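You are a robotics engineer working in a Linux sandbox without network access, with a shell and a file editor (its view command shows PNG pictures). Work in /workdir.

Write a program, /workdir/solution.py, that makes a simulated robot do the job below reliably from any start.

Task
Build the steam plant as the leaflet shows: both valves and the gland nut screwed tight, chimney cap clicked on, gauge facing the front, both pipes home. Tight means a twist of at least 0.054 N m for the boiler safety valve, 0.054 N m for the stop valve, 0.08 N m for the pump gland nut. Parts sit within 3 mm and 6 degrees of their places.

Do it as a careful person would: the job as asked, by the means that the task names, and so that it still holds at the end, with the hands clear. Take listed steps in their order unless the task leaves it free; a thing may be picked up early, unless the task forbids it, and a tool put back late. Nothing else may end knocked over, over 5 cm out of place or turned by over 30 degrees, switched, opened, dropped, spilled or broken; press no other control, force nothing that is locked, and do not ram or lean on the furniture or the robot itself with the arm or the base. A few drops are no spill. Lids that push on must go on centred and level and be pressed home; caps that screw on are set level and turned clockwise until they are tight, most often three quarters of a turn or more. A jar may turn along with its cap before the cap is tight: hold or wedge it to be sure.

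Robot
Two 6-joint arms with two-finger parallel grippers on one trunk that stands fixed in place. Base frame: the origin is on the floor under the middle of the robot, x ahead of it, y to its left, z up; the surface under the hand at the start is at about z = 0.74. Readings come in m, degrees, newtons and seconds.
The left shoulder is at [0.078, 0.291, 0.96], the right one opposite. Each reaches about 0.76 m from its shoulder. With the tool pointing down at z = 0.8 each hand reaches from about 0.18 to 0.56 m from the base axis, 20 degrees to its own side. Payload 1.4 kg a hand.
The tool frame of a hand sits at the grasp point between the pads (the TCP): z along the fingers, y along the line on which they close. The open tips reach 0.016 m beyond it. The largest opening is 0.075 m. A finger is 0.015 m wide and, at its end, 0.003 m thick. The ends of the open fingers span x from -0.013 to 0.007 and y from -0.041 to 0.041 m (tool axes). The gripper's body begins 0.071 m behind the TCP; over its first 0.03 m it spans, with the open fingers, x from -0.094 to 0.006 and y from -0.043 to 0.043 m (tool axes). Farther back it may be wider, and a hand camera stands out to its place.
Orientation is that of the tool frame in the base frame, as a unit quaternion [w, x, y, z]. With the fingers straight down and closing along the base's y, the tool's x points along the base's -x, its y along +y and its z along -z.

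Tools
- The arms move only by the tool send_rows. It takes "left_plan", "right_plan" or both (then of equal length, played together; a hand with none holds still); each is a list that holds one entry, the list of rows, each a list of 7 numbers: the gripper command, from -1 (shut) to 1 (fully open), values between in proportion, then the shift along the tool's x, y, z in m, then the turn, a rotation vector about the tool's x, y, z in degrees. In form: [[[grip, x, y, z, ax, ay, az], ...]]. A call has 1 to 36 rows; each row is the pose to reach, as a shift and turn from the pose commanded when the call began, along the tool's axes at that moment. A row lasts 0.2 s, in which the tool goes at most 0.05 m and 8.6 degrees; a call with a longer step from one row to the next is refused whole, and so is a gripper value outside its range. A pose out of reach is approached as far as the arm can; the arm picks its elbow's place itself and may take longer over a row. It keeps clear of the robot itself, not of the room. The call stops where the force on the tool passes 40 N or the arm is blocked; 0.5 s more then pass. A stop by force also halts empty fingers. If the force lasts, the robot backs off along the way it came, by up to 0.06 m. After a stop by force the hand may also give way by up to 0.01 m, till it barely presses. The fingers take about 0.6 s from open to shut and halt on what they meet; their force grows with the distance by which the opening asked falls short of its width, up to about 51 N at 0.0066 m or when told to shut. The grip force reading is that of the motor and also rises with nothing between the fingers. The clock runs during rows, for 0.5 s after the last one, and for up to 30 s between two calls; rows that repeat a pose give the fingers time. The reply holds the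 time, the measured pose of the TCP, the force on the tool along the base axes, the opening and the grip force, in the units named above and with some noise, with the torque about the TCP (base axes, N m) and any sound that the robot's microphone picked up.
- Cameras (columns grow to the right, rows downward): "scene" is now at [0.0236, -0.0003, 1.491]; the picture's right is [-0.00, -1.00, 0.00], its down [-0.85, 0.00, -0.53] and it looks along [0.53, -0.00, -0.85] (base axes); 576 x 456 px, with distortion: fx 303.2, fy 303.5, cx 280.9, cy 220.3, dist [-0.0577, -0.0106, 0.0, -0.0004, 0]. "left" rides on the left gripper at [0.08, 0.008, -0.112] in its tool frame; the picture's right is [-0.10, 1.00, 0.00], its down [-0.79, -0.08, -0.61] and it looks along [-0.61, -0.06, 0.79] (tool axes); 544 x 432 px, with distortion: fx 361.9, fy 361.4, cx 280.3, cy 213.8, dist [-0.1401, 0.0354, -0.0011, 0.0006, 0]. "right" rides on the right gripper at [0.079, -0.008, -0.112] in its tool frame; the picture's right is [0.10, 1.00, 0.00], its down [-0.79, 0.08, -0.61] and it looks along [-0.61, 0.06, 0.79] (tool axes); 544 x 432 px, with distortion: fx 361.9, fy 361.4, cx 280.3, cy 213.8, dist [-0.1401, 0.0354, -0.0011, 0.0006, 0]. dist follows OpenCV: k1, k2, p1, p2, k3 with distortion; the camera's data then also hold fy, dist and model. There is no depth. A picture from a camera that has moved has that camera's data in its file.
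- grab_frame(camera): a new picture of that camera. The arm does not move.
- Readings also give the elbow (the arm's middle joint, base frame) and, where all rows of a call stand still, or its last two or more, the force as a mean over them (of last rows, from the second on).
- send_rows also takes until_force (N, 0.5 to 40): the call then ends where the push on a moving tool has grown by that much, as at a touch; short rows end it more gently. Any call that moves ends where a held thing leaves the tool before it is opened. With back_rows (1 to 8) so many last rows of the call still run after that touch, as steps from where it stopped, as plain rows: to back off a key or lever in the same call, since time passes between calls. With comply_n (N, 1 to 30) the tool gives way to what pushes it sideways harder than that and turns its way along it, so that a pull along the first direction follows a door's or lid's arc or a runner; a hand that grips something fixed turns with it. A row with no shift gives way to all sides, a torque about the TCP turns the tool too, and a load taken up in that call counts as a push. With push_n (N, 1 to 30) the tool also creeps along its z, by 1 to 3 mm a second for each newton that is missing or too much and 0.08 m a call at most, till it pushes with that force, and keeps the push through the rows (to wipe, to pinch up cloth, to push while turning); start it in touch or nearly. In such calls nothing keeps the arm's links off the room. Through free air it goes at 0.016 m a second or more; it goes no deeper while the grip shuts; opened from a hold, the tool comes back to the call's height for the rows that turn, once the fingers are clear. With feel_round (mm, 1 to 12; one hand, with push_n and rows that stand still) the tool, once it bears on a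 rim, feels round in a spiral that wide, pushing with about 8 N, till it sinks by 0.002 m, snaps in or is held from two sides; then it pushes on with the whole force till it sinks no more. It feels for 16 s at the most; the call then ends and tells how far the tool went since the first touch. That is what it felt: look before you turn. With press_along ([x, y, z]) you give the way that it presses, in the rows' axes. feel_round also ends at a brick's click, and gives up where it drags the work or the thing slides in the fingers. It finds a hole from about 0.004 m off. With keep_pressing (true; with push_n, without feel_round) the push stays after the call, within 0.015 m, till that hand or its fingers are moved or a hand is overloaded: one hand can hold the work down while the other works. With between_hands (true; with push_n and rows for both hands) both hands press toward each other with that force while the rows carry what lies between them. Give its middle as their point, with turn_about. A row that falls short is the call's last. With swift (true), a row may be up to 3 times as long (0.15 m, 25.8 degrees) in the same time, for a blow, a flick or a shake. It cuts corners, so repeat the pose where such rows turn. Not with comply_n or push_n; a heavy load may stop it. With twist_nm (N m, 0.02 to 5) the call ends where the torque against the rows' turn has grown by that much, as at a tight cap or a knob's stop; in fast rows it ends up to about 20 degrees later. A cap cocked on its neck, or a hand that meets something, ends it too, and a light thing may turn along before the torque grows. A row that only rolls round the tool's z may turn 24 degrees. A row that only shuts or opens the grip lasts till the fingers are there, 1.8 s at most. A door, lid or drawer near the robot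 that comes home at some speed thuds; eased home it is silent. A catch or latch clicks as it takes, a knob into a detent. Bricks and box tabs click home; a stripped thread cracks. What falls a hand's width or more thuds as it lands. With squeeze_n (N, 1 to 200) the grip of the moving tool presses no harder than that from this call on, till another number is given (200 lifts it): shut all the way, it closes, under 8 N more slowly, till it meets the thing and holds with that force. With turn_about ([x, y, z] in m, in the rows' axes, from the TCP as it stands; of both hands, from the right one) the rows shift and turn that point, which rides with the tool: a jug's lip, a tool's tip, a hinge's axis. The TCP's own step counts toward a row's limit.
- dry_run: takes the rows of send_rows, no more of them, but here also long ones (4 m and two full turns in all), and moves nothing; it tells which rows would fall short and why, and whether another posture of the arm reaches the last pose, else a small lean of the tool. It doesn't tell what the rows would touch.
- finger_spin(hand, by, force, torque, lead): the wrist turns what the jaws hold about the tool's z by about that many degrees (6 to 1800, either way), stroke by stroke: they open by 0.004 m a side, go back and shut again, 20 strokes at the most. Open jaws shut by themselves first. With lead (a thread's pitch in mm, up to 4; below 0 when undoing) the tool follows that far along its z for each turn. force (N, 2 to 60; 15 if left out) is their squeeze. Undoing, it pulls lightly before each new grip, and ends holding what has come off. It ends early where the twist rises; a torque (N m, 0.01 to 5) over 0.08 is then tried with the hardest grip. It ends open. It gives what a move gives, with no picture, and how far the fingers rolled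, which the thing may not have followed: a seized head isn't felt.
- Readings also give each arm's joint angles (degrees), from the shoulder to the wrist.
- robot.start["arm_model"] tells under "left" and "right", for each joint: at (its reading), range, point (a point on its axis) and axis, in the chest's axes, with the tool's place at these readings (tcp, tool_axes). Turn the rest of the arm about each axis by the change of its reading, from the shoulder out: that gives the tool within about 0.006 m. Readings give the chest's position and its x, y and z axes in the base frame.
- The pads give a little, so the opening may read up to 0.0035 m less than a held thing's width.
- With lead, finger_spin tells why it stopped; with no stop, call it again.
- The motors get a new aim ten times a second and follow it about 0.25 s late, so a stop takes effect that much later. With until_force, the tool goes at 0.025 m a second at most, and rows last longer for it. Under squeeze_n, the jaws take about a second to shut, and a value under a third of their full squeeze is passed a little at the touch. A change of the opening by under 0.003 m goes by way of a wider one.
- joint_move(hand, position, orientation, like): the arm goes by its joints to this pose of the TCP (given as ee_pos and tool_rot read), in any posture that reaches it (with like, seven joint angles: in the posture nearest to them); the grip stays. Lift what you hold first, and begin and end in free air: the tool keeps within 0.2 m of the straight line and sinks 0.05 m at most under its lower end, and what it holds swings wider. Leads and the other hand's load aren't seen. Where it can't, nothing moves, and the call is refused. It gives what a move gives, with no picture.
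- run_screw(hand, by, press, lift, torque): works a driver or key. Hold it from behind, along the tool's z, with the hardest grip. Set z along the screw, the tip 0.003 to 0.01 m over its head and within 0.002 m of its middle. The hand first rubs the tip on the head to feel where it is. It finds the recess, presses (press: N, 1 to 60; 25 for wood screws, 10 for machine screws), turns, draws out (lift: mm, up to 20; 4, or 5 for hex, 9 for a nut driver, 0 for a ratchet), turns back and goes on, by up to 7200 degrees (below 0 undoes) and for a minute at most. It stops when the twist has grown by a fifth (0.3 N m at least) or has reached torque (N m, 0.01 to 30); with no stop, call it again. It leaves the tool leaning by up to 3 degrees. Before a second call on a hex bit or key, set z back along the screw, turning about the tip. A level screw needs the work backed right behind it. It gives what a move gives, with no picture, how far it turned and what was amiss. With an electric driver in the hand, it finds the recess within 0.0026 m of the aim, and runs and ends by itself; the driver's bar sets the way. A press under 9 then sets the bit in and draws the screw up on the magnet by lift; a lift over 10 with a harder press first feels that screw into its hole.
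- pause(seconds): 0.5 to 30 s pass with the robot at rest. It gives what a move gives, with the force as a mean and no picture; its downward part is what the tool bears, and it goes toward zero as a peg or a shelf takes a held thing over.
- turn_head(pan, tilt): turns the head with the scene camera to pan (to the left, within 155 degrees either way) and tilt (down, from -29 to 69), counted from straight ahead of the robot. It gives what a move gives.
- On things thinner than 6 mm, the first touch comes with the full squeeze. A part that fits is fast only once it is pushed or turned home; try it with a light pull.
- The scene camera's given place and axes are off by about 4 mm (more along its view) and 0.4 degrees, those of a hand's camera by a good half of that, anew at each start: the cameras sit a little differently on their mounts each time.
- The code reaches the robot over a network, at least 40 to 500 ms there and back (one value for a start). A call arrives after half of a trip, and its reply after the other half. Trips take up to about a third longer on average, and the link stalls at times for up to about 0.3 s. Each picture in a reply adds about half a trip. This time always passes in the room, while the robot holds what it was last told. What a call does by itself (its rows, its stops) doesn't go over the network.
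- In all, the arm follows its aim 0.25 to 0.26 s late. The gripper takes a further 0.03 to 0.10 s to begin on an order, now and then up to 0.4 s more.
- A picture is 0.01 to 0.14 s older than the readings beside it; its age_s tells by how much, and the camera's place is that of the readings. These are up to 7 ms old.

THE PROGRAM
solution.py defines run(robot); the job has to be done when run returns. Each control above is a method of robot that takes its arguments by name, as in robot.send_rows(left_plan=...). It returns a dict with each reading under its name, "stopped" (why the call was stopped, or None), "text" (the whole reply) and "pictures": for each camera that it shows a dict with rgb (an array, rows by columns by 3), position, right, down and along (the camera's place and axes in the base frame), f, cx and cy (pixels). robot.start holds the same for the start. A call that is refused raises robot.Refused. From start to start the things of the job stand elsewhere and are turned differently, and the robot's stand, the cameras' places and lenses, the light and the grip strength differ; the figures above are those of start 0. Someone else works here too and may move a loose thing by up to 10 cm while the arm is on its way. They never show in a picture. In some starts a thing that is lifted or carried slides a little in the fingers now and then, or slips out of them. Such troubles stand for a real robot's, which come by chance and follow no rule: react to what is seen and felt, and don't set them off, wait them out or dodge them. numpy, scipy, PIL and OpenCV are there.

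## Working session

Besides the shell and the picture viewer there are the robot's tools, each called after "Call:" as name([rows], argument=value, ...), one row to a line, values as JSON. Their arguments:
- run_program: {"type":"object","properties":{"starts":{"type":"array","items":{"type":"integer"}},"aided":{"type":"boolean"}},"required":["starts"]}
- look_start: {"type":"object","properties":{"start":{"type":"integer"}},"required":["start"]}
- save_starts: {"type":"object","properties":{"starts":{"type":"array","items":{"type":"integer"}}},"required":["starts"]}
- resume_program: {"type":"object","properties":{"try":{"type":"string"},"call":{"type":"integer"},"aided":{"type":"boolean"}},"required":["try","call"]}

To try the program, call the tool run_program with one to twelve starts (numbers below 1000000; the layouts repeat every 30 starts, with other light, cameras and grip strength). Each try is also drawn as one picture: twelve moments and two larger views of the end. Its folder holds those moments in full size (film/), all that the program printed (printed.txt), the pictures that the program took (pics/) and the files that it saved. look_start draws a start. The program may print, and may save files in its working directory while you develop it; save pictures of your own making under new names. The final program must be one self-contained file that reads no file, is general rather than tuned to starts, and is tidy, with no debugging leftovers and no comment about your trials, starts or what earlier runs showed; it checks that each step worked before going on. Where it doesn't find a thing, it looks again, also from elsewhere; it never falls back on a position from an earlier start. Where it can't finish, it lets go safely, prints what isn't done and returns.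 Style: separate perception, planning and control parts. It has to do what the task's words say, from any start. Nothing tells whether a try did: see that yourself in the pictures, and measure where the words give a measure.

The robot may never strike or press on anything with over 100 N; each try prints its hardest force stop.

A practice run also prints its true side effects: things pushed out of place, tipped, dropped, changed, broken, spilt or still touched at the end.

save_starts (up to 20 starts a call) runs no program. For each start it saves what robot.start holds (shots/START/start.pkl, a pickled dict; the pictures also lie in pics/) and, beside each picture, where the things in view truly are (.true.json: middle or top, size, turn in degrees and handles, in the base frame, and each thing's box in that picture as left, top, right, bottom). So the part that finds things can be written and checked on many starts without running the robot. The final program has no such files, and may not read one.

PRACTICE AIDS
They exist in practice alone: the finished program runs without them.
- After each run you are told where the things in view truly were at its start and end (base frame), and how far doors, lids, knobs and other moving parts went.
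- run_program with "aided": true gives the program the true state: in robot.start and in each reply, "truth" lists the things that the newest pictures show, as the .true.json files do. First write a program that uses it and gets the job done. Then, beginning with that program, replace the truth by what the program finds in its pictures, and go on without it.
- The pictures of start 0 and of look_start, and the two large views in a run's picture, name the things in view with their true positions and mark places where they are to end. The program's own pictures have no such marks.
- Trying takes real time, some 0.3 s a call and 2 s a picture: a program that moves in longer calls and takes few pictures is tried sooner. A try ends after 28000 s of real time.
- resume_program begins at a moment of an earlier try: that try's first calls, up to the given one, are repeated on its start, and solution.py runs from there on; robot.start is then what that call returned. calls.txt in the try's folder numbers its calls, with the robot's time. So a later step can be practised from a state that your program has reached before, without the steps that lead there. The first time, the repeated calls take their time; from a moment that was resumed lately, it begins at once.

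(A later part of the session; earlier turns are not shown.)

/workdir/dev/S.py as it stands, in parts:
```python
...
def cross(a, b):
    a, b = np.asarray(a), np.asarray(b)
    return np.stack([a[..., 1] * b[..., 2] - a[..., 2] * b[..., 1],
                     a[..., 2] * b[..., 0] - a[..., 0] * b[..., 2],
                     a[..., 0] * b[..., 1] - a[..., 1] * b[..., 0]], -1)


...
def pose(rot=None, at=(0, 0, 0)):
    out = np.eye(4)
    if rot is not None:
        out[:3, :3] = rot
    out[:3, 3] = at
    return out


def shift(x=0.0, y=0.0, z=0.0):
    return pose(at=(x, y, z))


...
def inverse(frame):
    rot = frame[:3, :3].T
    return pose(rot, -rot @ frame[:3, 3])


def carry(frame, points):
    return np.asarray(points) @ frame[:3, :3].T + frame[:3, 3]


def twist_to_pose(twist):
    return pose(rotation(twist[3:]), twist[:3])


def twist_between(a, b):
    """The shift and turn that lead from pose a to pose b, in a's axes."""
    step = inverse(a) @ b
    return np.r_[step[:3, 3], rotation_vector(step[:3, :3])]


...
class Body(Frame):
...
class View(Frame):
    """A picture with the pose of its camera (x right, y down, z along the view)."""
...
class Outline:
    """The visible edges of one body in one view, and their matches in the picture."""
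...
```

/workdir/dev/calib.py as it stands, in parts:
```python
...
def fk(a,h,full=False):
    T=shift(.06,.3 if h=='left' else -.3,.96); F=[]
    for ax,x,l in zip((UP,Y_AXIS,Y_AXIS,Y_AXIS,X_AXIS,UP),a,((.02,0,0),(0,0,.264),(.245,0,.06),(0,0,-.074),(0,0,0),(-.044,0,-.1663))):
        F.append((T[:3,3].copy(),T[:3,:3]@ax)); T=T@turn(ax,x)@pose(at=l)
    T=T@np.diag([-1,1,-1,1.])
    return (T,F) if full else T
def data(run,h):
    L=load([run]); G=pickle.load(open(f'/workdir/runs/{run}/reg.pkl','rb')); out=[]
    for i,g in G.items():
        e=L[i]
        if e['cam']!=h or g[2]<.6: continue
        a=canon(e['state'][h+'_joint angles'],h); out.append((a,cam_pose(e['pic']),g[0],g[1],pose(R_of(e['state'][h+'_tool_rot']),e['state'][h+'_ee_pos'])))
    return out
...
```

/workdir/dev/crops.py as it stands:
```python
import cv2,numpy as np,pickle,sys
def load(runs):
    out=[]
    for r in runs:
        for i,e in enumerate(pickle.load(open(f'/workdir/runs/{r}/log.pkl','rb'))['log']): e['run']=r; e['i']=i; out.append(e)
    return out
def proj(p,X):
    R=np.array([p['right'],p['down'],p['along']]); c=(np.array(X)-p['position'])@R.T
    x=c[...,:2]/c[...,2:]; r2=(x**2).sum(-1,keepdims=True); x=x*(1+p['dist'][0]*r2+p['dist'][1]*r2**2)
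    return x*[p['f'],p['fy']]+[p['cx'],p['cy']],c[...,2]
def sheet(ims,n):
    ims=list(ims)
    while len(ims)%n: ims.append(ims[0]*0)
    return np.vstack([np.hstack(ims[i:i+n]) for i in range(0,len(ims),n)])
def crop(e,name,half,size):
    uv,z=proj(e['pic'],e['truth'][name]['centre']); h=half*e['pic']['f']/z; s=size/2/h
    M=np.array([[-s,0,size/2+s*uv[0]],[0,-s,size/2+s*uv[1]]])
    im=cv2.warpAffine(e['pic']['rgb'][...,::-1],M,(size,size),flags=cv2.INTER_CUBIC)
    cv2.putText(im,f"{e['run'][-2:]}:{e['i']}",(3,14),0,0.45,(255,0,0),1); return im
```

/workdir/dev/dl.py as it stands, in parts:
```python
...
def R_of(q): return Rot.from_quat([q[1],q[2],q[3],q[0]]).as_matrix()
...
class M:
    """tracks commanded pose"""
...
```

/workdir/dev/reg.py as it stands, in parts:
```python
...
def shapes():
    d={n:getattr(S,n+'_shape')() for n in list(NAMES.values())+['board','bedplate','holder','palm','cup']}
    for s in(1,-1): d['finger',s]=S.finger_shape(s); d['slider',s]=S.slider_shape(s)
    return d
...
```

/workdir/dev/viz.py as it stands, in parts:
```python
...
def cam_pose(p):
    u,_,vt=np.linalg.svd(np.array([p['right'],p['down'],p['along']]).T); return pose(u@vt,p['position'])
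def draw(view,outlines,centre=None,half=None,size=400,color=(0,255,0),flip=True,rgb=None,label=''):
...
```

```bash
cd /workdir/dev; cat > calib2.py <<'E'
from calib import *
def grav(a,h):
    T,F=fk(a,h,True); pts=[(F[2][0]*.5+F[1][0]*.5,1.47),(F[3][0]*.5+F[2][0]*.5,1.0),(F[4][0],.85),(carry(T,np.array([-.04,0,-.1])),.9)]; first=[1,2,3,5]
    return np.array([sum(cross(p-o,-UP*9.81*m)@ax for (p,m),f in zip(pts,first) if f>=j) for j,(o,ax) in enumerate(F)])
ALL={}
for run in ['008_start15','008_start21','008_start16','008_start24']:
    for h in('left','right'):
        D=data(run,h); M=[inverse(fk(d[0],h))@d[1] for d in D]; M0=M[0]@twist_to_pose(np.median([twist_between(M[0],x) for x in M],0))
        for k,d in enumerate(D): D[k]=d+(grav(d[0],h),)
        for name,use in(('off+mount',0),('+base',4),('+comp',1),('+gain',2),('+comp+gain',3),('all',7)):
            def res(x,raw=False):
                R=[]
                for d in D:
                    a=d[0]+x[:6]+(use&1>0)*x[12:18]*d[5]+(use&2>0)*x[18:24]*d[0]
                    Bs=shift(.06,.3 if h=='left' else -.3,.96); Bs=Bs@twist_to_pose((use&4>0)*x[24:30])@inverse(Bs)
                    C=Bs@fk(a,h)@inverse(fk(d[0],h))@d[1]@twist_to_pose(x[6:12])
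                    e=twist_between(d[2]@shift(z=.14),C@shift(z=.14)); R.append(e/np.r_[[MM]*3,[.4*DEG]*3])
                R=np.array(R)
                return R if raw else np.r_[R.ravel(),x[:6]/(3*DEG),x[6:9]/(2*MM),x[9:12]/(.3*DEG),x[12:18]/(1*DEG),x[18:24]/.03,x[24:27]/(3*MM),x[27:30]/(1*DEG)]
            r=least_squares(res,np.zeros(30),loss='soft_l1',max_nfev=8); x=r.x; R=res(x,True)
            print(run[-2:],h[0],f'{name:11s}',(1.48*np.median(abs(R),0)*[1,1,1,.4,.4,.4]),'off',x[:6]/DEG,'mnt',x[6:9]*1e3,x[9:12]/DEG,*(('comp',x[12:18]/DEG) if use&1 else ()),*(('gain',x[18:24]*100) if use&2 else ()),*(('base',x[24:27]*1e3,x[27:]/DEG) if use&4 else ()))
E
time python3 calib2.py
```

```text
15 l off+mount   [1.45 1.7  1.3  0.34 0.38 0.32] off [-0.51  0.34 -0.14  0.5   0.35 -2.9 ] mnt [ 5.26  0.02 -0.41] [ 0.19 -1.44  1.74]
15 l +base       [2.07 1.69 1.62 0.43 0.33 0.65] off [-0.65  0.34  0.66  0.71  0.07 -2.34] mnt [ 2.17 -0.34 -3.14] [-0.1  -1.19  1.44] base [10.51  4.29  0.06] [ 0.24 -0.16 -0.64]
15 l +comp       [3.24 5.21 1.78 0.49 0.64 0.64] off [-0.74  0.27 -0.22  0.54  0.17 -2.71] mnt [8.26 2.45 1.35] [ 0.34 -1.34  1.55] comp [-0.   -0.05  0.02  0.19 -0.06  0.  ]
15 l +gain       [1.23 0.88 1.02 0.32 0.44 0.38] off [-0.72  0.34 -0.27  0.41  0.33 -2.83] mnt [ 5.5  -0.12 -0.35] [ 0.22 -1.42  1.7 ] gain [-0.89 -0.24 -0.17 -0.41  0.18 -0.18]
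15 l +comp+gain  [3.06 4.72 1.77 0.36 0.5  0.78] off [-0.88  0.24 -0.24  0.51  0.16 -2.64] mnt [8.16 1.79 1.08] [ 0.33 -1.31  1.51] comp [-0.   -0.02 -0.03  0.13 -0.05  0.  ] gain [-0.85 -0.49  0.07 -0.55  0.18 -0.15]
15 l all         [2.37 2.66 2.56 0.42 0.62 0.23] off [-0.95  0.07 -0.03  0.34 -0.04 -2.24] mnt [ 4.61 -1.61 -1.45] [-0.03 -1.14  1.32] comp [ 0.   -0.06  0.39  0.04 -0.05  0.  ] gain [ 0.15 -0.21 -0.1  -0.24  0.17 -0.17] base [15.38  4.47  2.87] [ 0.27 -0.27 -0.93]
15 r off+mount   [0.95 0.48 3.42 0.87 0.28 0.23] off [ 0.86  0.23 -0.12 -0.71 -2.01  0.81] mnt [ 2.46 -0.84 -1.45] [-0.29 -0.18 -1.11]
15 r +base       [1.2  1.34 1.82 0.72 0.25 0.29] off [ 0.35 -0.11 -0.54 -0.54 -1.85  0.89] mnt [1.1  0.44 0.05] [-0.2  -0.04 -1.04] base [-5.07  1.06 -5.05] [-0.6  -0.3   0.35]
15 r +comp       [0.89 0.66 0.89 0.91 0.28 0.19] off [ 0.86 -0.06 -0.1  -0.58 -1.99  0.81] mnt [ 2.47 -1.91  1.28] [-0.31 -0.19 -1.1 ] comp [-0.    0.01 -0.01  0.3   0.04 -0.  ]
15 r +gain       [1.08 0.61 1.1  0.82 0.29 0.18] off [ 0.83  0.1  -0.06 -0.62 -2.09  0.8 ] mnt [ 2.34 -0.73  0.73] [-0.31 -0.17 -1.07] gain [ 0.3   0.26  0.14  0.19 -0.1   0.14]
15 r +comp+gain  [1.   0.47 1.24 0.99 0.33 0.3 ] off [ 0.71 -0.03 -0.09 -0.46 -1.82  0.81] mnt [ 2.43 -0.52  1.77] [-0.29 -0.18 -1.1 ] comp [-0.    0.02 -0.01  0.29  0.02 -0.  ] gain [ 0.35  0.03  0.05  0.35 -0.09  0.02]
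15 r all         [1.76 1.26 2.22 0.38 0.23 0.81] off [ 0.36 -0.08 -0.08 -0.27 -2.1   1.02] mnt [ 0.96  1.97 -0.89] [-0.22 -0.01 -1.14] comp [ 0.    0.   -0.08  0.22  0.02 -0.  ] gain [-0.01  0.09 -0.2   0.2  -0.06  0.07] base [-5.18  1.72 -7.08] [-0.63 -0.4   0.36]
21 l off+mount   [2.38 1.46 2.29 0.16 0.29 0.36] off [ 0.8   0.8  -0.69  1.42 -1.52  0.37] mnt [1.38 2.04 5.76] [ 0.18  0.1  -0.25]
21 l +base       [1.4  1.89 1.52 0.69 0.29 1.4 ] off [ 0.06  0.29  0.42  0.43 -0.33  0.21] mnt [-0.79  1.39  3.8 ] [ 0.12 -0.02 -0.27] base [5.5  2.88 0.38] [-0.11  0.16  0.06]
21 l +comp       [2.56 1.4  2.69 1.2  0.48 1.51] off [ 0.26  0.18  0.05  0.17 -0.33  0.2 ] mnt [1.87 2.39 5.99] [ 0.16 -0.05 -0.3 ] comp [-0.   -0.01  0.09  0.11 -0.01 -0.  ]
21 l +gain       [2.25 1.47 1.59 0.57 0.35 0.38] off [ 0.54  0.51 -0.18  0.54 -0.9   0.41] mnt [1.27 2.09 5.55] [ 0.38 -0.14 -0.62] gain [-1.16 -0.03  0.09 -0.54  0.11 -0.32]
21 l +comp+gain  [1.81 1.72 2.47 1.09 0.37 1.15] off [ 0.31  0.18  0.02  0.24 -0.42  0.24] mnt [1.32 2.41 4.84] [ 0.19 -0.07 -0.36] comp [ 0.    0.04 -0.01  0.08 -0.01 -0.  ] gain [-0.67 -0.2   0.35 -0.37  0.05 -0.06]
21 l all         [1.12 1.73 1.59 0.9  0.45 2.06] off [ 0.04  0.04  0.04  0.08 -0.12  0.08] mnt [-0.26  1.47  3.55] [ 0.04 -0.01 -0.11] comp [ 0.    0.    0.18  0.01 -0.01 -0.  ] gain [-0.15 -0.04  0.08 -0.11  0.03 -0.  ] base [5.62 1.81 0.13] [-0.04  0.01  0.04]
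21 r off+mount   [3.48 3.   2.09 0.28 0.15 0.24] off [ 0.49 -1.76  4.15 -6.11 -0.2  -3.57] mnt [ 0.19  1.92 -2.3 ] [-0.04  0.32 -0.95]
21 r +base       [2.77 2.65 1.35 0.36 0.36 0.46] off [-0.33 -0.48 -1.1  -1.46  0.08 -0.75] mnt [ 1.34 -0.36  3.4 ] [-0.54 -0.5   0.36] base [-17.91  -1.34  -9.26] [-0.07 -0.3  -0.33]
21 r +comp       [2.09 2.39 2.93 0.44 0.29 0.53] off [ 0.4  -2.19 -0.03 -4.08 -0.11 -1.8 ] mnt [ 3.95 -3.02  0.58] [-0.42 -0.75  0.3 ] comp [-0.    0.01  0.66 -0.76  0.35 -0.  ]
21 r +gain       [1.37 1.84 2.48 0.64 0.71 0.66] off [-0.29 -1.99  3.21 -3.02 -0.11 -1.91] mnt [ 3.23 -0.74  1.01] [-0.68 -0.71  0.23] gain [ 2.75  0.93 -0.06  2.11 -0.63  1.04]
21 r +comp+gain  [1.67 2.55 2.12 0.83 0.77 1.27] off [-0.37 -0.85  0.05 -2.04  0.13 -1.55] mnt [ 3.85 -2.81  1.51] [-1.   -0.78  0.51] comp [ 0.   -0.11  0.5   0.09 -0.05 -0.  ] gain [ 1.98  1.   -0.14  2.06  0.17  0.62]
21 r all         [0.9  1.58 1.56 0.9  1.5  1.26] off [-0.17 -0.12 -0.09 -0.34  0.01 -0.34] mnt [ 2.4  -0.37  3.48] [-0.26 -0.27  0.17] comp [ 0.    0.04 -0.36 -0.02 -0.02 -0.  ] gain [ 0.03  0.14 -0.14  0.4   0.06  0.14] base [-15.59  -1.81  -5.66] [-0.05 -0.12 -0.17]
16 l off+mount   [0.88 1.69 0.77 0.29 0.25 0.29] off [ 1.   -0.77  1.56 -1.99 -2.34 -0.61] mnt [ 0.87  0.49 -0.78] [-0.37  0.18  0.07]
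16 l +base       [0.81 0.42 0.49 0.14 0.1  0.11] off [ 0.67  0.75  1.05 -2.23 -2.79 -0.22] mnt [ 0.87 -0.23 -0.35] [-0.13  0.14  0.07] base [-1.87  2.56  2.  ] [ 0.21 -1.15  0.05]
16 l +comp       [0.84 1.27 0.69 0.32 0.25 0.29] off [ 1.   -1.92  2.22 -1.67 -2.34 -0.71] mnt [ 0.63 -0.92  0.21] [-0.34  0.23 -0.01] comp [ 0.    0.09 -0.16  0.27 -0.03  0.  ]
16 l +gain       [0.92 1.1  0.76 0.27 0.26 0.27] off [ 0.98 -1.21  1.59 -2.13 -2.32  0.33] mnt [ 2.84 -0.72  0.11] [-0.46 -0.37  0.81] gain [-0.03  0.66 -0.48 -0.83 -0.43  0.09]
16 l +comp+gain  [0.89 1.08 0.66 0.32 0.27 0.28] off [ 0.97 -1.59  3.47 -2.22 -2.3  -0.03] mnt [ 2.07 -0.73  0.19] [-0.58 -0.15  0.53] comp [ 0.    0.1  -0.37  0.2  -0.04  0.  ] gain [-0.04 -0.97 -1.08 -0.99 -0.87  0.12]
16 l all         [0.68 1.79 1.53 0.45 0.35 0.54] off [ 0.06 -0.24  0.   -0.55 -1.49  0.11] mnt [ 1.3   1.43 -0.5 ] [-0.42 -0.18 -0.27] comp [-0.    0.01 -0.01  0.1   0.    0.  ] gain [-0.66  0.22  0.21  0.46 -0.01  0.21] base [-3.02  4.71 -4.1 ] [-0.2  -0.33  0.06]
16 r off+mount   [2.06 1.44 1.47 0.34 0.14 0.3 ] off [ 0.93 -0.49  1.66 -2.52 -1.88  0.29] mnt [-1.63 -0.96 -5.2 ] [-0.38 -0.21 -0.04]
16 r +base       [0.74 1.07 1.25 0.88 0.33 0.3 ] off [ 0.26 -0.15 -0.37 -0.69 -0.88  0.27] mnt [-2.56  0.54 -3.83] [-0.2  -0.2  -0.43] base [-7.36 -1.07 -6.41] [-0.41 -0.32  0.26]
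16 r +comp       [1.91 1.34 1.17 0.53 0.24 0.31] off [ 0.83 -0.96  0.02 -1.46 -1.51  0.25] mnt [-1.75 -4.41 -3.27] [-0.61 -0.35 -0.48] comp [-0.    0.03  0.22  0.15  0.19 -0.  ]
16 r +gain       [0.85 0.97 1.22 0.93 0.35 0.4 ] off [ 0.49 -0.43  0.75 -0.98 -1.5   0.28] mnt [-0.97 -2.37 -3.96] [-0.71 -0.39 -0.52] gain [ 1.22  0.55 -0.03  0.18 -0.39  0.51]
16 r +comp+gain  [0.77 0.85 1.34 0.73 0.32 0.3 ] off [ 0.45 -0.41  0.02 -1.03 -1.32  0.28] mnt [-1.33 -2.82 -2.22] [-0.5  -0.37 -0.54] comp [ 0.   -0.06  0.28  0.34  0.1  -0.  ] gain [ 1.23  0.58 -0.37  0.78 -0.36  0.43]
16 r all         [0.53 0.78 0.84 0.66 0.21 0.18] off [ 0.25 -0.21 -0.11 -0.58 -1.05  0.3 ] mnt [-2.03  0.97 -3.93] [-0.28 -0.2  -0.44] comp [-0.    0.01 -0.05  0.28  0.05 -0.  ] gain [ 0.16  0.21 -0.06  0.2  -0.2   0.3 ] base [-6.78 -0.99 -6.42] [-0.41 -0.46  0.25]
24 l off+mount   [0.88 0.53 0.78 0.33 0.31 0.29] off [-0.33 -0.01  0.24 -0.32  1.21  0.88] mnt [-2.59  3.21  1.41] [-0.16  0.91 -0.22]
24 l +base       [1.14 0.52 1.16 0.59 0.91 0.49] off [ 0.13 -0.01  0.09 -0.03  0.35  0.26] mnt [-1.75  3.29  1.28] [-0.07  0.32 -0.05] base [ 0.09 -1.38 -1.12] [ 0.19 -0.14  0.13]
24 l +comp       [1.37 1.09 1.46 0.7  1.93 0.48] off [ 0.1  -0.01 -0.   -0.02  0.12  0.08] mnt [-0.73  3.26  2.09] [-0.03  0.09 -0.02] comp [ 0.   -0.01  0.01  0.05 -0.   -0.  ]
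24 l +gain       [0.91 1.66 1.14 0.56 0.64 0.37] off [ 0.11 -0.    0.03 -0.13  0.53  0.38] mnt [-2.5   1.95  1.71] [-0.09  0.51 -0.05] gain [-0.34  0.07  0.12 -0.07  0.01 -0.01]
24 l +comp+gain  [1.27 1.26 1.31 0.67 1.89 0.48] off [ 0.1  -0.01 -0.01 -0.02  0.12  0.09] mnt [-0.8   3.28  2.07] [-0.03  0.09 -0.03] comp [ 0.   -0.01  0.    0.05 -0.   -0.  ] gain [-0.11  0.    0.05 -0.03  0.01 -0.02]
24 l all         [1.15 1.83 0.87 0.99 1.68 0.45] off [ 0.09 -0.02  0.   -0.03  0.14  0.11] mnt [-1.38  2.73  1.64] [-0.05  0.12 -0.03] comp [ 0.    0.01  0.04  0.05 -0.   -0.  ] gain [-0.1   0.02  0.03 -0.01  0.01 -0.02] base [ 0.71 -0.07 -0.36] [ 0.09 -0.06  0.09]
24 r off+mount   [3.   1.8  0.78 0.39 0.22 0.42] off [-0.17  0.58  0.04  0.38 -0.77 -0.92] mnt [0.8  2.61 1.77] [-0.32  0.09 -0.01]
24 r +base       [1.37 0.57 0.91 0.37 0.27 0.26] off [-0.14  0.25  0.57  0.35 -0.25 -0.37] mnt [2.37 3.18 1.08] [-0.16 -0.24  0.2 ] base [ 2.89  0.73 -1.6 ] [-0.31 -0.24 -0.14]
24 r +comp       [2.59 1.58 1.33 0.29 0.29 0.45] off [-0.34  0.09 -0.03  0.07 -0.43 -0.34] mnt [2.14 2.68 2.29] [-0.09 -0.26  0.16] comp [-0.    0.02  0.08  0.19 -0.02 -0.  ]
24 r +gain       [0.94 1.3  0.58 0.33 0.29 0.69] off [ 0.14  0.58 -0.13  0.18 -0.81 -0.99] mnt [0.92 1.53 2.1 ] [-0.32  0.06  0.  ] gain [-1.43 -0.18 -0.17 -0.83 -0.18 -0.08]
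24 r +comp+gain  [2.55 1.59 1.02 0.42 0.7  0.62] off [-0.3   0.02  0.01  0.02 -0.19 -0.15] mnt [1.47 2.93 2.8 ] [-0.02 -0.12  0.07] comp [-0.    0.01  0.1   0.07 -0.01  0.  ] gain [-0.38 -0.03  0.08 -0.1   0.03 -0.05]
24 r all         [0.71 0.47 0.79 0.48 0.66 0.45] off [-0.15 -0.    0.03  0.01 -0.12 -0.17] mnt [2.31 2.47 2.19] [-0.06 -0.13  0.09] comp [ 0.   -0.01  0.2   0.06 -0.01  0.  ] gain [-0.26  0.    0.05 -0.08  0.04 -0.04] base [ 3.68  0.33 -0.04] [-0.16 -0.12 -0.15]
real	1m21.721s
user	1m20.586s
sys	0m0.165s
```

```bash
cd /workdir/dev; cat > calib2.py <<'E'
from calib import *
def grav(a,h):
    T,F=fk(a,h,True); pts=[(F[2][0]*.5+F[1][0]*.5,1.47),(F[3][0]*.5+F[2][0]*.5,1.0),(F[4][0],.85),(carry(T,np.array([-.04,0,-.1])),.9)]; first=[1,2,3,5]
    return np.array([sum(cross(p-o,-UP*9.81*m)@ax for (p,m),f in zip(pts,first) if f>=j) for j,(o,ax) in enumerate(F)])
SD=np.r_[[3*DEG]*6,[2.5*MM]*3,[.3*DEG]*3,[.5*DEG]*6,[.02]*6,[10*MM]*3,[1*DEG]*3,[.3*DEG]*6]
def model(d,h,x):
    a=d[0]+x[:6]+x[12:18]*d[5]+x[18:24]*d[0]+x[30:36]*d[6]
    Bs=shift(.06,.3 if h=='left' else -.3,.96); Bs=Bs@twist_to_pose(x[24:30])@inverse(Bs)
    C=Bs@fk(a,h)@inverse(fk(d[0],h))@d[1]@twist_to_pose(x[6:12])
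    return twist_between(d[2]@shift(z=.14),C@shift(z=.14))/np.r_[[MM]*3,[.3*DEG]*3]
for run in ['008_start15','008_start21','008_start16','008_start24']:
    for h in('left','right'):
        D=data(run,h)
        for k,d in enumerate(D): D[k]=d+(grav(d[0],h),np.sign(d[0]-D[k-1][0]))
        J=np.stack([np.array([(model(d,h,np.eye(36)[i]*SD*1e-3)-model(d,h,np.zeros(36)))/1e-3 for d in D]).ravel() for i in range(36)],1)
        for name,use in(('off+mount',[]),('+basepos',[24,25,26]),('+base',range(24,30)),('+comp',range(12,18)),('+gain',range(18,24)),('+base+comp',[*range(24,30),*range(12,18)]),('all',range(12,30)),('all+play',range(12,36))):
            idx=list(range(12))+list(use); x=np.zeros(36)
            for it in range(6):
                r=np.array([model(d,h,x*SD) for d in D]).ravel(); w=1/(1+(r/(1.5 if it>1 else 20))**2); A=J[:,idx]
                x[idx]-=np.linalg.solve((A.T*w)@A+np.eye(len(idx)),(A.T*w)@r+x[idx])
            x=x*SD; R=np.array([model(d,h,x) for d in D])
            print(run[-2:],h[0],f'{name:11s}',(1.48*np.median(abs(R),0)*[1,1,1,.3,.3,.3]),*(('off',x[:6]/DEG,'mnt',x[6:9]*1e3,'comp',x[13:17]/DEG,'base',x[24:27]*1e3,x[27:30]/DEG) if name=='+base+comp' else ()),*(('gain',x[18:24]*100,'play',x[30:]/DEG) if name=='all+play' else ()))
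E
time python3 calib2.py
```

```text
15 l off+mount   [1.53 0.91 0.8  0.14 0.09 0.12]
15 l +basepos    [0.59 0.55 0.47 0.17 0.11 0.09]
15 l +base       [0.57 0.46 0.52 0.19 0.09 0.07]
15 l +comp       [1.54 0.76 0.68 0.09 0.1  0.12]
15 l +gain       [0.89 0.68 0.49 0.15 0.14 0.24]
15 l +base+comp  [0.53 0.38 0.37 0.14 0.08 0.06] off [ 0.04  0.14  0.14  0.85 -0.01 -5.91] mnt [-0.99 -0.63 -0.86] comp [0.03 0.04 0.29 0.34] base [ 4.6  -2.95 -0.55] [-0.06 -0.55  0.  ]
15 l all         [0.48 0.42 0.41 0.09 0.08 0.05]
15 l all+play    [0.48 0.26 0.34 0.09 0.1  0.04] gain [-0.21 -0.41  0.21  0.33 -0.79 -0.09] play [-0.08 -0.01  0.02  0.01 -0.04 -0.02]
15 r off+mount   [1.27 0.77 1.02 0.22 0.15 0.28]
15 r +basepos    [0.66 0.8  0.41 0.19 0.12 0.22]
15 r +base       [0.48 0.4  0.45 0.16 0.09 0.12]
15 r +comp       [1.19 0.64 1.03 0.2  0.13 0.23]
15 r +gain       [0.9  0.73 1.14 0.21 0.13 0.23]
15 r +base+comp  [0.37 0.3  0.47 0.12 0.08 0.08] off [ 0.67  0.15 -0.48 -0.55 -2.83  1.56] mnt [1.63 0.83 0.81] comp [0.04 0.03 0.19 0.3 ] base [-3.77  3.29 -4.57] [ 0.08 -0.74  0.07]
15 r all         [0.35 0.32 0.39 0.07 0.08 0.07]
15 r all+play    [0.27 0.26 0.34 0.06 0.08 0.07] gain [ 0.19 -0.02  0.1   0.08 -0.91  0.03] play [-0.05 -0.01  0.02 -0.01 -0.03 -0.01]
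21 l off+mount   [2.52 2.13 1.53 0.16 0.17 0.15]
21 l +basepos    [0.54 0.86 0.36 0.17 0.1  0.13]
21 l +base       [0.49 0.43 0.44 0.15 0.1  0.08]
21 l +comp       [2.57 1.23 1.66 0.22 0.18 0.14]
21 l +gain       [1.49 1.35 0.86 0.21 0.27 0.29]
21 l +base+comp  [0.53 0.38 0.43 0.12 0.1  0.06] off [ 0.19 -0.46  0.13  2.06 -1.82  1.07] mnt [-0.69 -0.39  4.38] comp [ 0.05 -0.02  0.32  0.4 ] base [ 8.24  5.16 -3.48] [ 0.25 -0.36  0.02]
21 l all         [0.51 0.39 0.4  0.07 0.09 0.06]
21 l all+play    [0.4  0.21 0.35 0.07 0.08 0.07] gain [ 0.03  0.06  0.08  0.15 -1.07  0.01] play [-0.06 -0.02  0.03 -0.02 -0.05  0.  ]
21 r off+mount   [3.8  3.53 1.87 0.31 0.19 0.22]
21 r +basepos    [0.95 1.77 0.46 0.33 0.16 0.2 ]
21 r +base       [0.78 0.39 0.36 0.11 0.08 0.09]
21 r +comp       [2.56 1.51 2.18 0.3  0.19 0.27]
21 r +gain       [1.09 1.99 1.74 0.31 0.46 0.27]
21 r +base+comp  [0.67 0.29 0.37 0.1  0.09 0.09] off [-0.16 -0.05 -0.11 -3.69  0.38 -2.2 ] mnt [ 0.55 -0.05  3.39] comp [0.05 0.03 0.11 0.18] base [-17.16  -2.8   -1.9 ] [-0.33 -1.04 -0.02]
21 r all         [0.59 0.24 0.31 0.08 0.12 0.06]
21 r all+play    [0.48 0.24 0.31 0.09 0.11 0.06] gain [-0.33  0.28  0.16  0.29 -0.73 -0.03] play [-0.03 -0.01  0.01  0.02  0.01  0.01]
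16 l off+mount   [0.85 1.77 0.7  0.32 0.24 0.27]
16 l +basepos    [0.66 1.05 1.04 0.35 0.19 0.29]
16 l +base       [0.59 0.42 0.49 0.14 0.1  0.1 ]
16 l +comp       [0.81 1.26 0.75 0.32 0.27 0.26]
16 l +gain       [0.9  1.06 0.72 0.34 0.24 0.22]
16 l +base+comp  [0.6  0.34 0.6  0.09 0.09 0.11] off [ 0.62  0.3   0.61 -1.95 -2.8  -0.19] mnt [ 0.51 -0.23  0.24] comp [0.03 0.07 0.17 0.23] base [-2.27  3.29  0.65] [ 0.17 -1.19  0.07]
16 l all         [0.54 0.36 0.49 0.09 0.08 0.11]
16 l all+play    [0.47 0.37 0.54 0.09 0.07 0.1 ] gain [-0.01 -0.34 -0.33 -0.29 -0.59 -0.03] play [-0.08 -0.02 -0.01 -0.02 -0.05 -0.05]
16 r off+mount   [2.16 1.57 1.32 0.29 0.14 0.26]
16 r +basepos    [0.72 0.59 0.69 0.25 0.13 0.21]
16 r +base       [0.58 0.27 0.49 0.15 0.1  0.1 ]
16 r +comp       [1.55 1.   1.51 0.29 0.16 0.28]
16 r +gain       [0.95 0.69 0.91 0.29 0.16 0.19]
16 r +base+comp  [0.49 0.31 0.51 0.11 0.12 0.08] off [ 0.59  0.62 -0.13 -1.84 -1.72  0.51] mnt [-2.41 -1.2  -2.92] comp [0.02 0.06 0.32 0.3 ] base [-7.86 -0.01 -0.94] [-0.05 -0.98  0.07]
16 r all         [0.45 0.29 0.47 0.12 0.09 0.09]
16 r all+play    [0.49 0.29 0.57 0.12 0.07 0.05] gain [ 0.16 -0.24 -0.07  0.22 -0.97  0.01] play [-0.02  0.02  0.01 -0.01  0.01  0.07]
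24 l off+mount   [0.79 0.55 0.62 0.34 0.16 0.24]
24 l +basepos    [0.69 0.71 0.64 0.33 0.16 0.24]
24 l +base       [0.49 0.41 0.48 0.16 0.1  0.14]
24 l +comp       [0.77 0.48 0.44 0.26 0.16 0.23]
24 l +gain       [0.69 0.54 0.4  0.28 0.12 0.34]
24 l +base+comp  [0.5  0.38 0.37 0.12 0.12 0.11] off [-0.38  0.42  0.43 -0.62  1.32  1.65] mnt [-0.37  2.3   1.82] comp [0.03 0.02 0.39 0.33] base [ 0.3  -0.33  0.54] [-0.11 -1.05 -0.04]
24 l all         [0.45 0.26 0.29 0.1  0.09 0.1 ]
24 l all+play    [0.39 0.29 0.36 0.09 0.07 0.06] gain [-0.01  0.2   0.32  0.34 -1.25 -0.  ] play [-0.07 -0.01  0.02  0.02  0.03  0.02]
24 r off+mount   [2.8  1.69 0.71 0.39 0.19 0.43]
24 r +basepos    [1.1  1.08 0.57 0.46 0.19 0.42]
24 r +base       [0.67 0.59 0.36 0.19 0.17 0.13]
24 r +comp       [2.65 1.48 1.07 0.27 0.18 0.45]
24 r +gain       [0.97 1.4  0.55 0.29 0.29 0.69]
24 r +base+comp  [0.68 0.29 0.39 0.15 0.17 0.12] off [ 0.06  0.15  0.47  0.45 -0.57 -1.16] mnt [0.79 1.64 2.29] comp [0.04 0.08 0.29 0.26] base [ 3.83  0.05 -2.19] [-0.05 -1.09  0.01]
24 r all         [0.71 0.26 0.35 0.13 0.09 0.13]
24 r all+play    [0.34 0.2  0.3  0.1  0.09 0.1 ] gain [ 0.03  0.22  0.02 -0.09 -1.26  0.11] play [-0.08 -0.02  0.02 -0.   -0.01 -0.02]
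real	0m11.392s
user	0m11.029s
sys	0m0.221s
```

```bash
cd /workdir/dev
python3 - <<'E'
from crops import *
L=load(['009_start0'])
E=[e for e in L if e['tag']=='self' and e['cam']=='right']
print([e['i'] for e in E],[e['i'] for e in L if e['tag']=='grip'])
ims=[e['pic']['rgb'][::-1,::-1,::-1] for e in E[:6]]
ims=[np.uint8(255*(im/255.)**0.6) for im in ims]
cv2.imwrite('/tmp/a.png',sheet(ims,3))
E
```

```text
[38, 40, 42, 44, 46, 48, 50] [26, 27, 28, 29, 30, 31, 32, 33, 34, 35, 36, 37]
```

View /tmp/a.png

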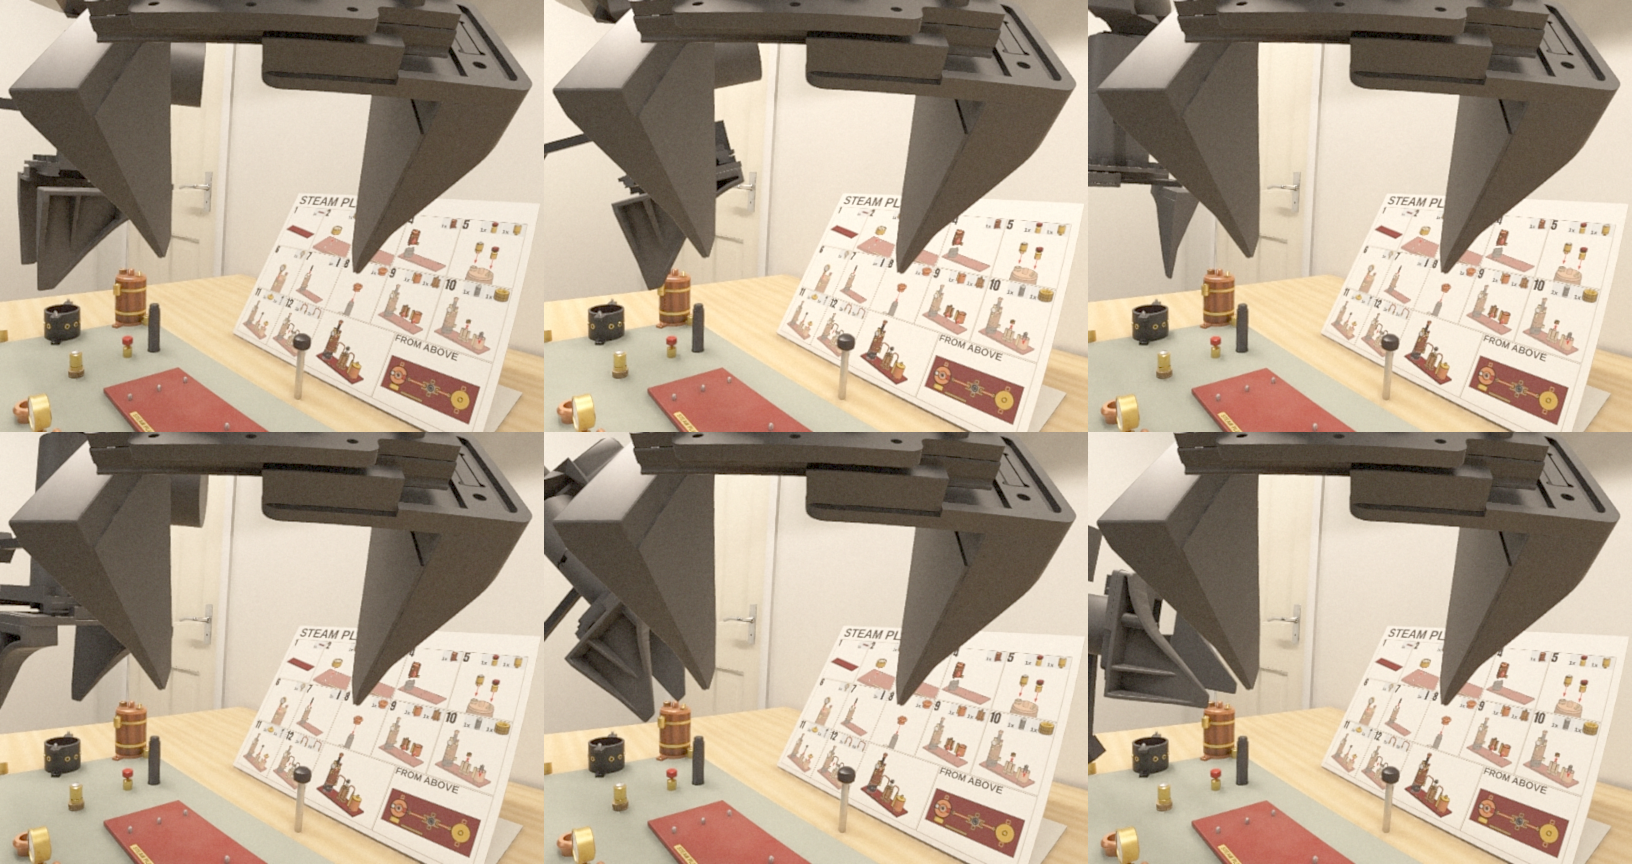

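```bash
cd /workdir/dev; cat > calib3.py <<'E'
from calib import *
def grav(a,h):
    T,F=fk(a,h,True); pts=[(F[2][0]*.5+F[1][0]*.5,1.47),(F[3][0]*.5+F[2][0]*.5,1.0),(F[4][0],.85),(carry(T,np.array([-.04,0,-.1])),.9)]; first=[1,2,3,5]
    return np.array([sum(cross(p-o,-UP*9.81*m)@ax for (p,m),f in zip(pts,first) if f>=j) for j,(o,ax) in enumerate(F)])
SD=np.r_[[1*DEG]*3,[3*DEG]*3,[2.5*MM]*3,[.3*DEG]*3,[10*MM]*3,[1*DEG]*3]
def model(d,h,x):
    Bs=shift(.06,.3 if h=='left' else -.3,.96); Bs=Bs@twist_to_pose(x[12:18])@inverse(Bs)
    C=Bs@fk(d[0]+x[:6],h)@inverse(fk(d[0],h))@d[1]@twist_to_pose(x[6:12])
    return twist_between(d[2]@shift(z=.14),C@shift(z=.14))/np.r_[[.4*MM]*3,[.1*DEG]*3]
A=[]
for run in ['008_start15','008_start21','008_start16','008_start24']:
    for h in('left','right'):
        D=data(run,h); x=np.zeros(18)
        for it in range(8):
            r=np.array([model(d,h,x*SD) for d in D])
            if it in(0,7): J=np.stack([(np.array([model(d,h,(x+np.eye(18)[i]*1e-3)*SD) for d in D])-r)/1e-3 for i in range(18)],2)
            if it==7: break
            w=1/(1+(r.ravel()/(3 if it>1 else 50))**2); B=J.reshape(-1,18); x-=np.linalg.solve((B.T*w)@B+np.eye(18),(B.T*w)@r.ravel()+x)
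        a=np.array([d[0] for d in D]); A.append((r,J,x,a,np.array([grav(q,h) for q in a]),np.sign(a-np.roll(a,1,0))))
pickle.dump((A,SD),open('/tmp/cal.pkl','wb'))
E
python3 calib3.py; cat > calib4.py <<'E'
import pickle,numpy as np
np.set_printoptions(precision=2,suppress=True,linewidth=200)
A,SD=pickle.load(open('/tmp/cal.pkl','rb')); DEG=np.pi/180
def test(name,feat,show=False):
    Js=[];rs=[]
    for k,(r,J,x,a,t,s) in enumerate(A):
        F=np.stack([J[:,:,j]/SD[j]*DEG*f[:,None] for j,f in feat(a,t,s)]+[J[:,:,0]*0],2); P=np.zeros(J.shape[:2]+(18*8,)); P[:,:,18*k:18*k+18]=J
        Js.append(np.concatenate([P,F],2).reshape(-1,144+F.shape[2])); rs.append(r.ravel())
    J=np.vstack(Js); r0=np.concatenate(rs); x0=np.r_[np.concatenate([a[2] for a in A]),np.zeros(J.shape[1]-144)]; dx=x0*0
    for it in range(8):
        r=r0+J@dx; w=1/(1+(r/2.5)**2); dx=-np.linalg.solve((J.T*w)@J+np.eye(len(dx)),(J.T*w)@r0+x0)
    R=(r0+J@dx).reshape(-1,6); print(name,round(np.log1p((R/2.5)**2).sum(),1),1.48*np.median(abs(R),0)*[.4,.4,.4,.1,.1,.1],dx[144:-1])
    if show: X=(x0+dx)[:144].reshape(8,18)*SD/np.r_[[DEG]*6,[1e-3]*3,[DEG]*3,[1e-3]*3,[DEG]*3]; print(X,'\n',X.mean(0),'\n',X.std(0))
test('none',lambda a,t,s:[])
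test('comp',lambda a,t,s:[(j,t[:,j]) for j in range(1,6)])
test('comp+gain',lambda a,t,s:[(j,t[:,j]) for j in range(1,6)]+[(j,a[:,j]) for j in range(6)])
for k in(.03,.1,.3): test(f'comp+tanh{k}',lambda a,t,s:[(j,t[:,j]) for j in range(1,6)]+[(j,np.tanh(t[:,j]/k)) for j in (3,4,5)])
test('comp+dir',lambda a,t,s:[(j,t[:,j]) for j in range(1,6)]+[(j,s[:,j]) for j in range(6)])
test('comp+tanh+dir',lambda a,t,s:[(j,t[:,j]) for j in range(1,5)]+[(j,np.tanh(t[:,j]/.1)) for j in (3,4)]+[(0,s[:,0])],True)
E
python3 calib4.py
```

```text
none 452.2 [0.56 0.4  0.46 0.14 0.09 0.1 ] []
comp 353.6 [0.48 0.32 0.39 0.09 0.11 0.08] [ 0.04  0.02  0.34  1.33 -0.04]
comp+gain 340.3 [0.5  0.31 0.38 0.08 0.09 0.07] [ 0.05  0.03  0.48  0.16 -0.06  0.01  0.01  0.13  0.23 -0.76  0.07]
comp+tanh0.03 351.0 [0.49 0.29 0.39 0.08 0.11 0.08] [ 0.04  0.02  0.41  1.44 -0.01 -0.05  0.06 -0.48]
comp+tanh0.1 353.4 [0.48 0.32 0.4  0.09 0.11 0.08] [ 0.04  0.02  0.35  0.13 -0.04 -0.    0.22 -0.36]
comp+tanh0.3 352.4 [0.5  0.35 0.4  0.09 0.1  0.07] [ 0.04  0.03  0.14 -0.01 -0.05  0.18  0.23 -0.16]
comp+dir 322.2 [0.44 0.29 0.36 0.08 0.09 0.07] [ 0.05 -0.01  0.34  1.72 -0.02 -0.06 -0.01  0.02  0.   -0.01  0.01]
comp+tanh+dir 327.2 [0.42 0.3  0.39 0.08 0.08 0.07] [ 0.04 -0.01  0.41  0.5  -0.05  0.28 -0.06]
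[[  0.04   0.05   0.28   1.13  -0.01  -5.93  -1.    -0.98  -0.59  -0.26   0.02   0.12   4.8   -3.14  -1.02  -0.07  -0.61   0.04]
 [  0.37   0.15  -0.46  -0.3   -2.85   1.52   1.61   0.07   1.44  -0.27  -0.02  -0.12  -3.83   3.32  -4.26   0.09  -0.77   0.37]
 [  0.11  -0.26   0.04   2.16  -1.86   1.05  -0.77  -0.96   4.88  -0.37   0.21   0.18   8.39   5.13  -2.57   0.27  -0.37   0.11]
 [ -0.08   0.4   -0.09  -3.69   0.39  -2.2    0.58  -1.39   4.6   -0.08   0.03   0.04 -17.62  -3.18   0.36  -0.27  -1.14  -0.08]
 [  0.36   0.32   0.74  -1.62  -2.84  -0.23   0.59  -0.84   0.94  -0.35   0.14   0.09  -2.83   3.3    0.31   0.14  -1.36   0.36]
 [  0.32   0.33   0.    -1.4   -1.73   0.5   -2.47  -1.38  -2.74  -0.45   0.     0.07  -7.77   0.1   -2.31  -0.04  -0.98   0.32]
 [ -0.21   0.31   0.4   -0.28   1.3    1.65  -0.37   2.45   1.9   -0.13   0.23   0.18   0.3   -0.24  -0.62  -0.11  -1.1   -0.21]
 [  0.04   0.27   0.66   0.78  -0.57  -1.17   0.83   1.39   2.52  -0.5    0.03   0.02   3.75  -0.11  -2.54  -0.02  -1.15   0.04]] 
 [ 0.12  0.2   0.2  -0.4  -1.02 -0.6  -0.12 -0.21  1.62 -0.3   0.08  0.07 -1.85  0.65 -1.58 -0.   -0.94  0.12] 
 [0.2  0.2  0.38 1.72 1.43 2.37 1.21 1.32 2.36 0.14 0.09 0.09 7.7  2.85 1.51 0.16 0.31 0.2 ]
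```

```bash
cd /workdir/dev; cat > fing.py <<'E'
from calib import *
A,SD=pickle.load(open('/tmp/cal.pkl','rb')); SH=shapes(); k=0; ITEMS=[]
for run in ['008_start15','008_start21','008_start16','008_start24']:
    L=load([run])
    for h in('left','right'):
        E=[e for e in L if e['cam']==h]; Ms=[inverse(pose(R_of(e['state'][h+'_tool_rot']),e['state'][h+'_ee_pos']))@cam_pose(e['pic']) for e in E]
        M=Ms[0]@twist_to_pose(np.median([twist_between(Ms[0],m) for m in Ms],0))@twist_to_pose((A[k][2]*SD)[6:12]); k+=1
        im=np.median([e['pic']['rgb'] for e in E],0); ITEMS.append((M,{**E[0]['pic'],'rgb':np.uint8(im)},np.median([e['state'][h+'_finger_gap'] for e in E])))
pickle.dump(ITEMS,open('fing.pkl','wb'))
E
python3 fing.py; cat > fing2.py <<'E'
from reg import *
SH=shapes(); ims=[]
for M,pic,g in pickle.load(open('fing.pkl','rb'))[:4]:
    v=View(pic,M); B=[Body('palm',SH['palm'],np.eye(4))]+[Body(n,SH[n,s],shift(y=s*g/2)) for n in('finger','slider') for s in(1,-1)]
    ims.append(draw(v,[Outline(v,b,B) for b in B],size=900,rgb=np.uint8(255*(pic['rgb']/255)**.6))[:520]); print(g)
cv2.imwrite('/tmp/a.png',sheet(ims,2))
E
python3 fing2.py
```

```text
0.0751
0.0751
0.0751
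0.0751
```

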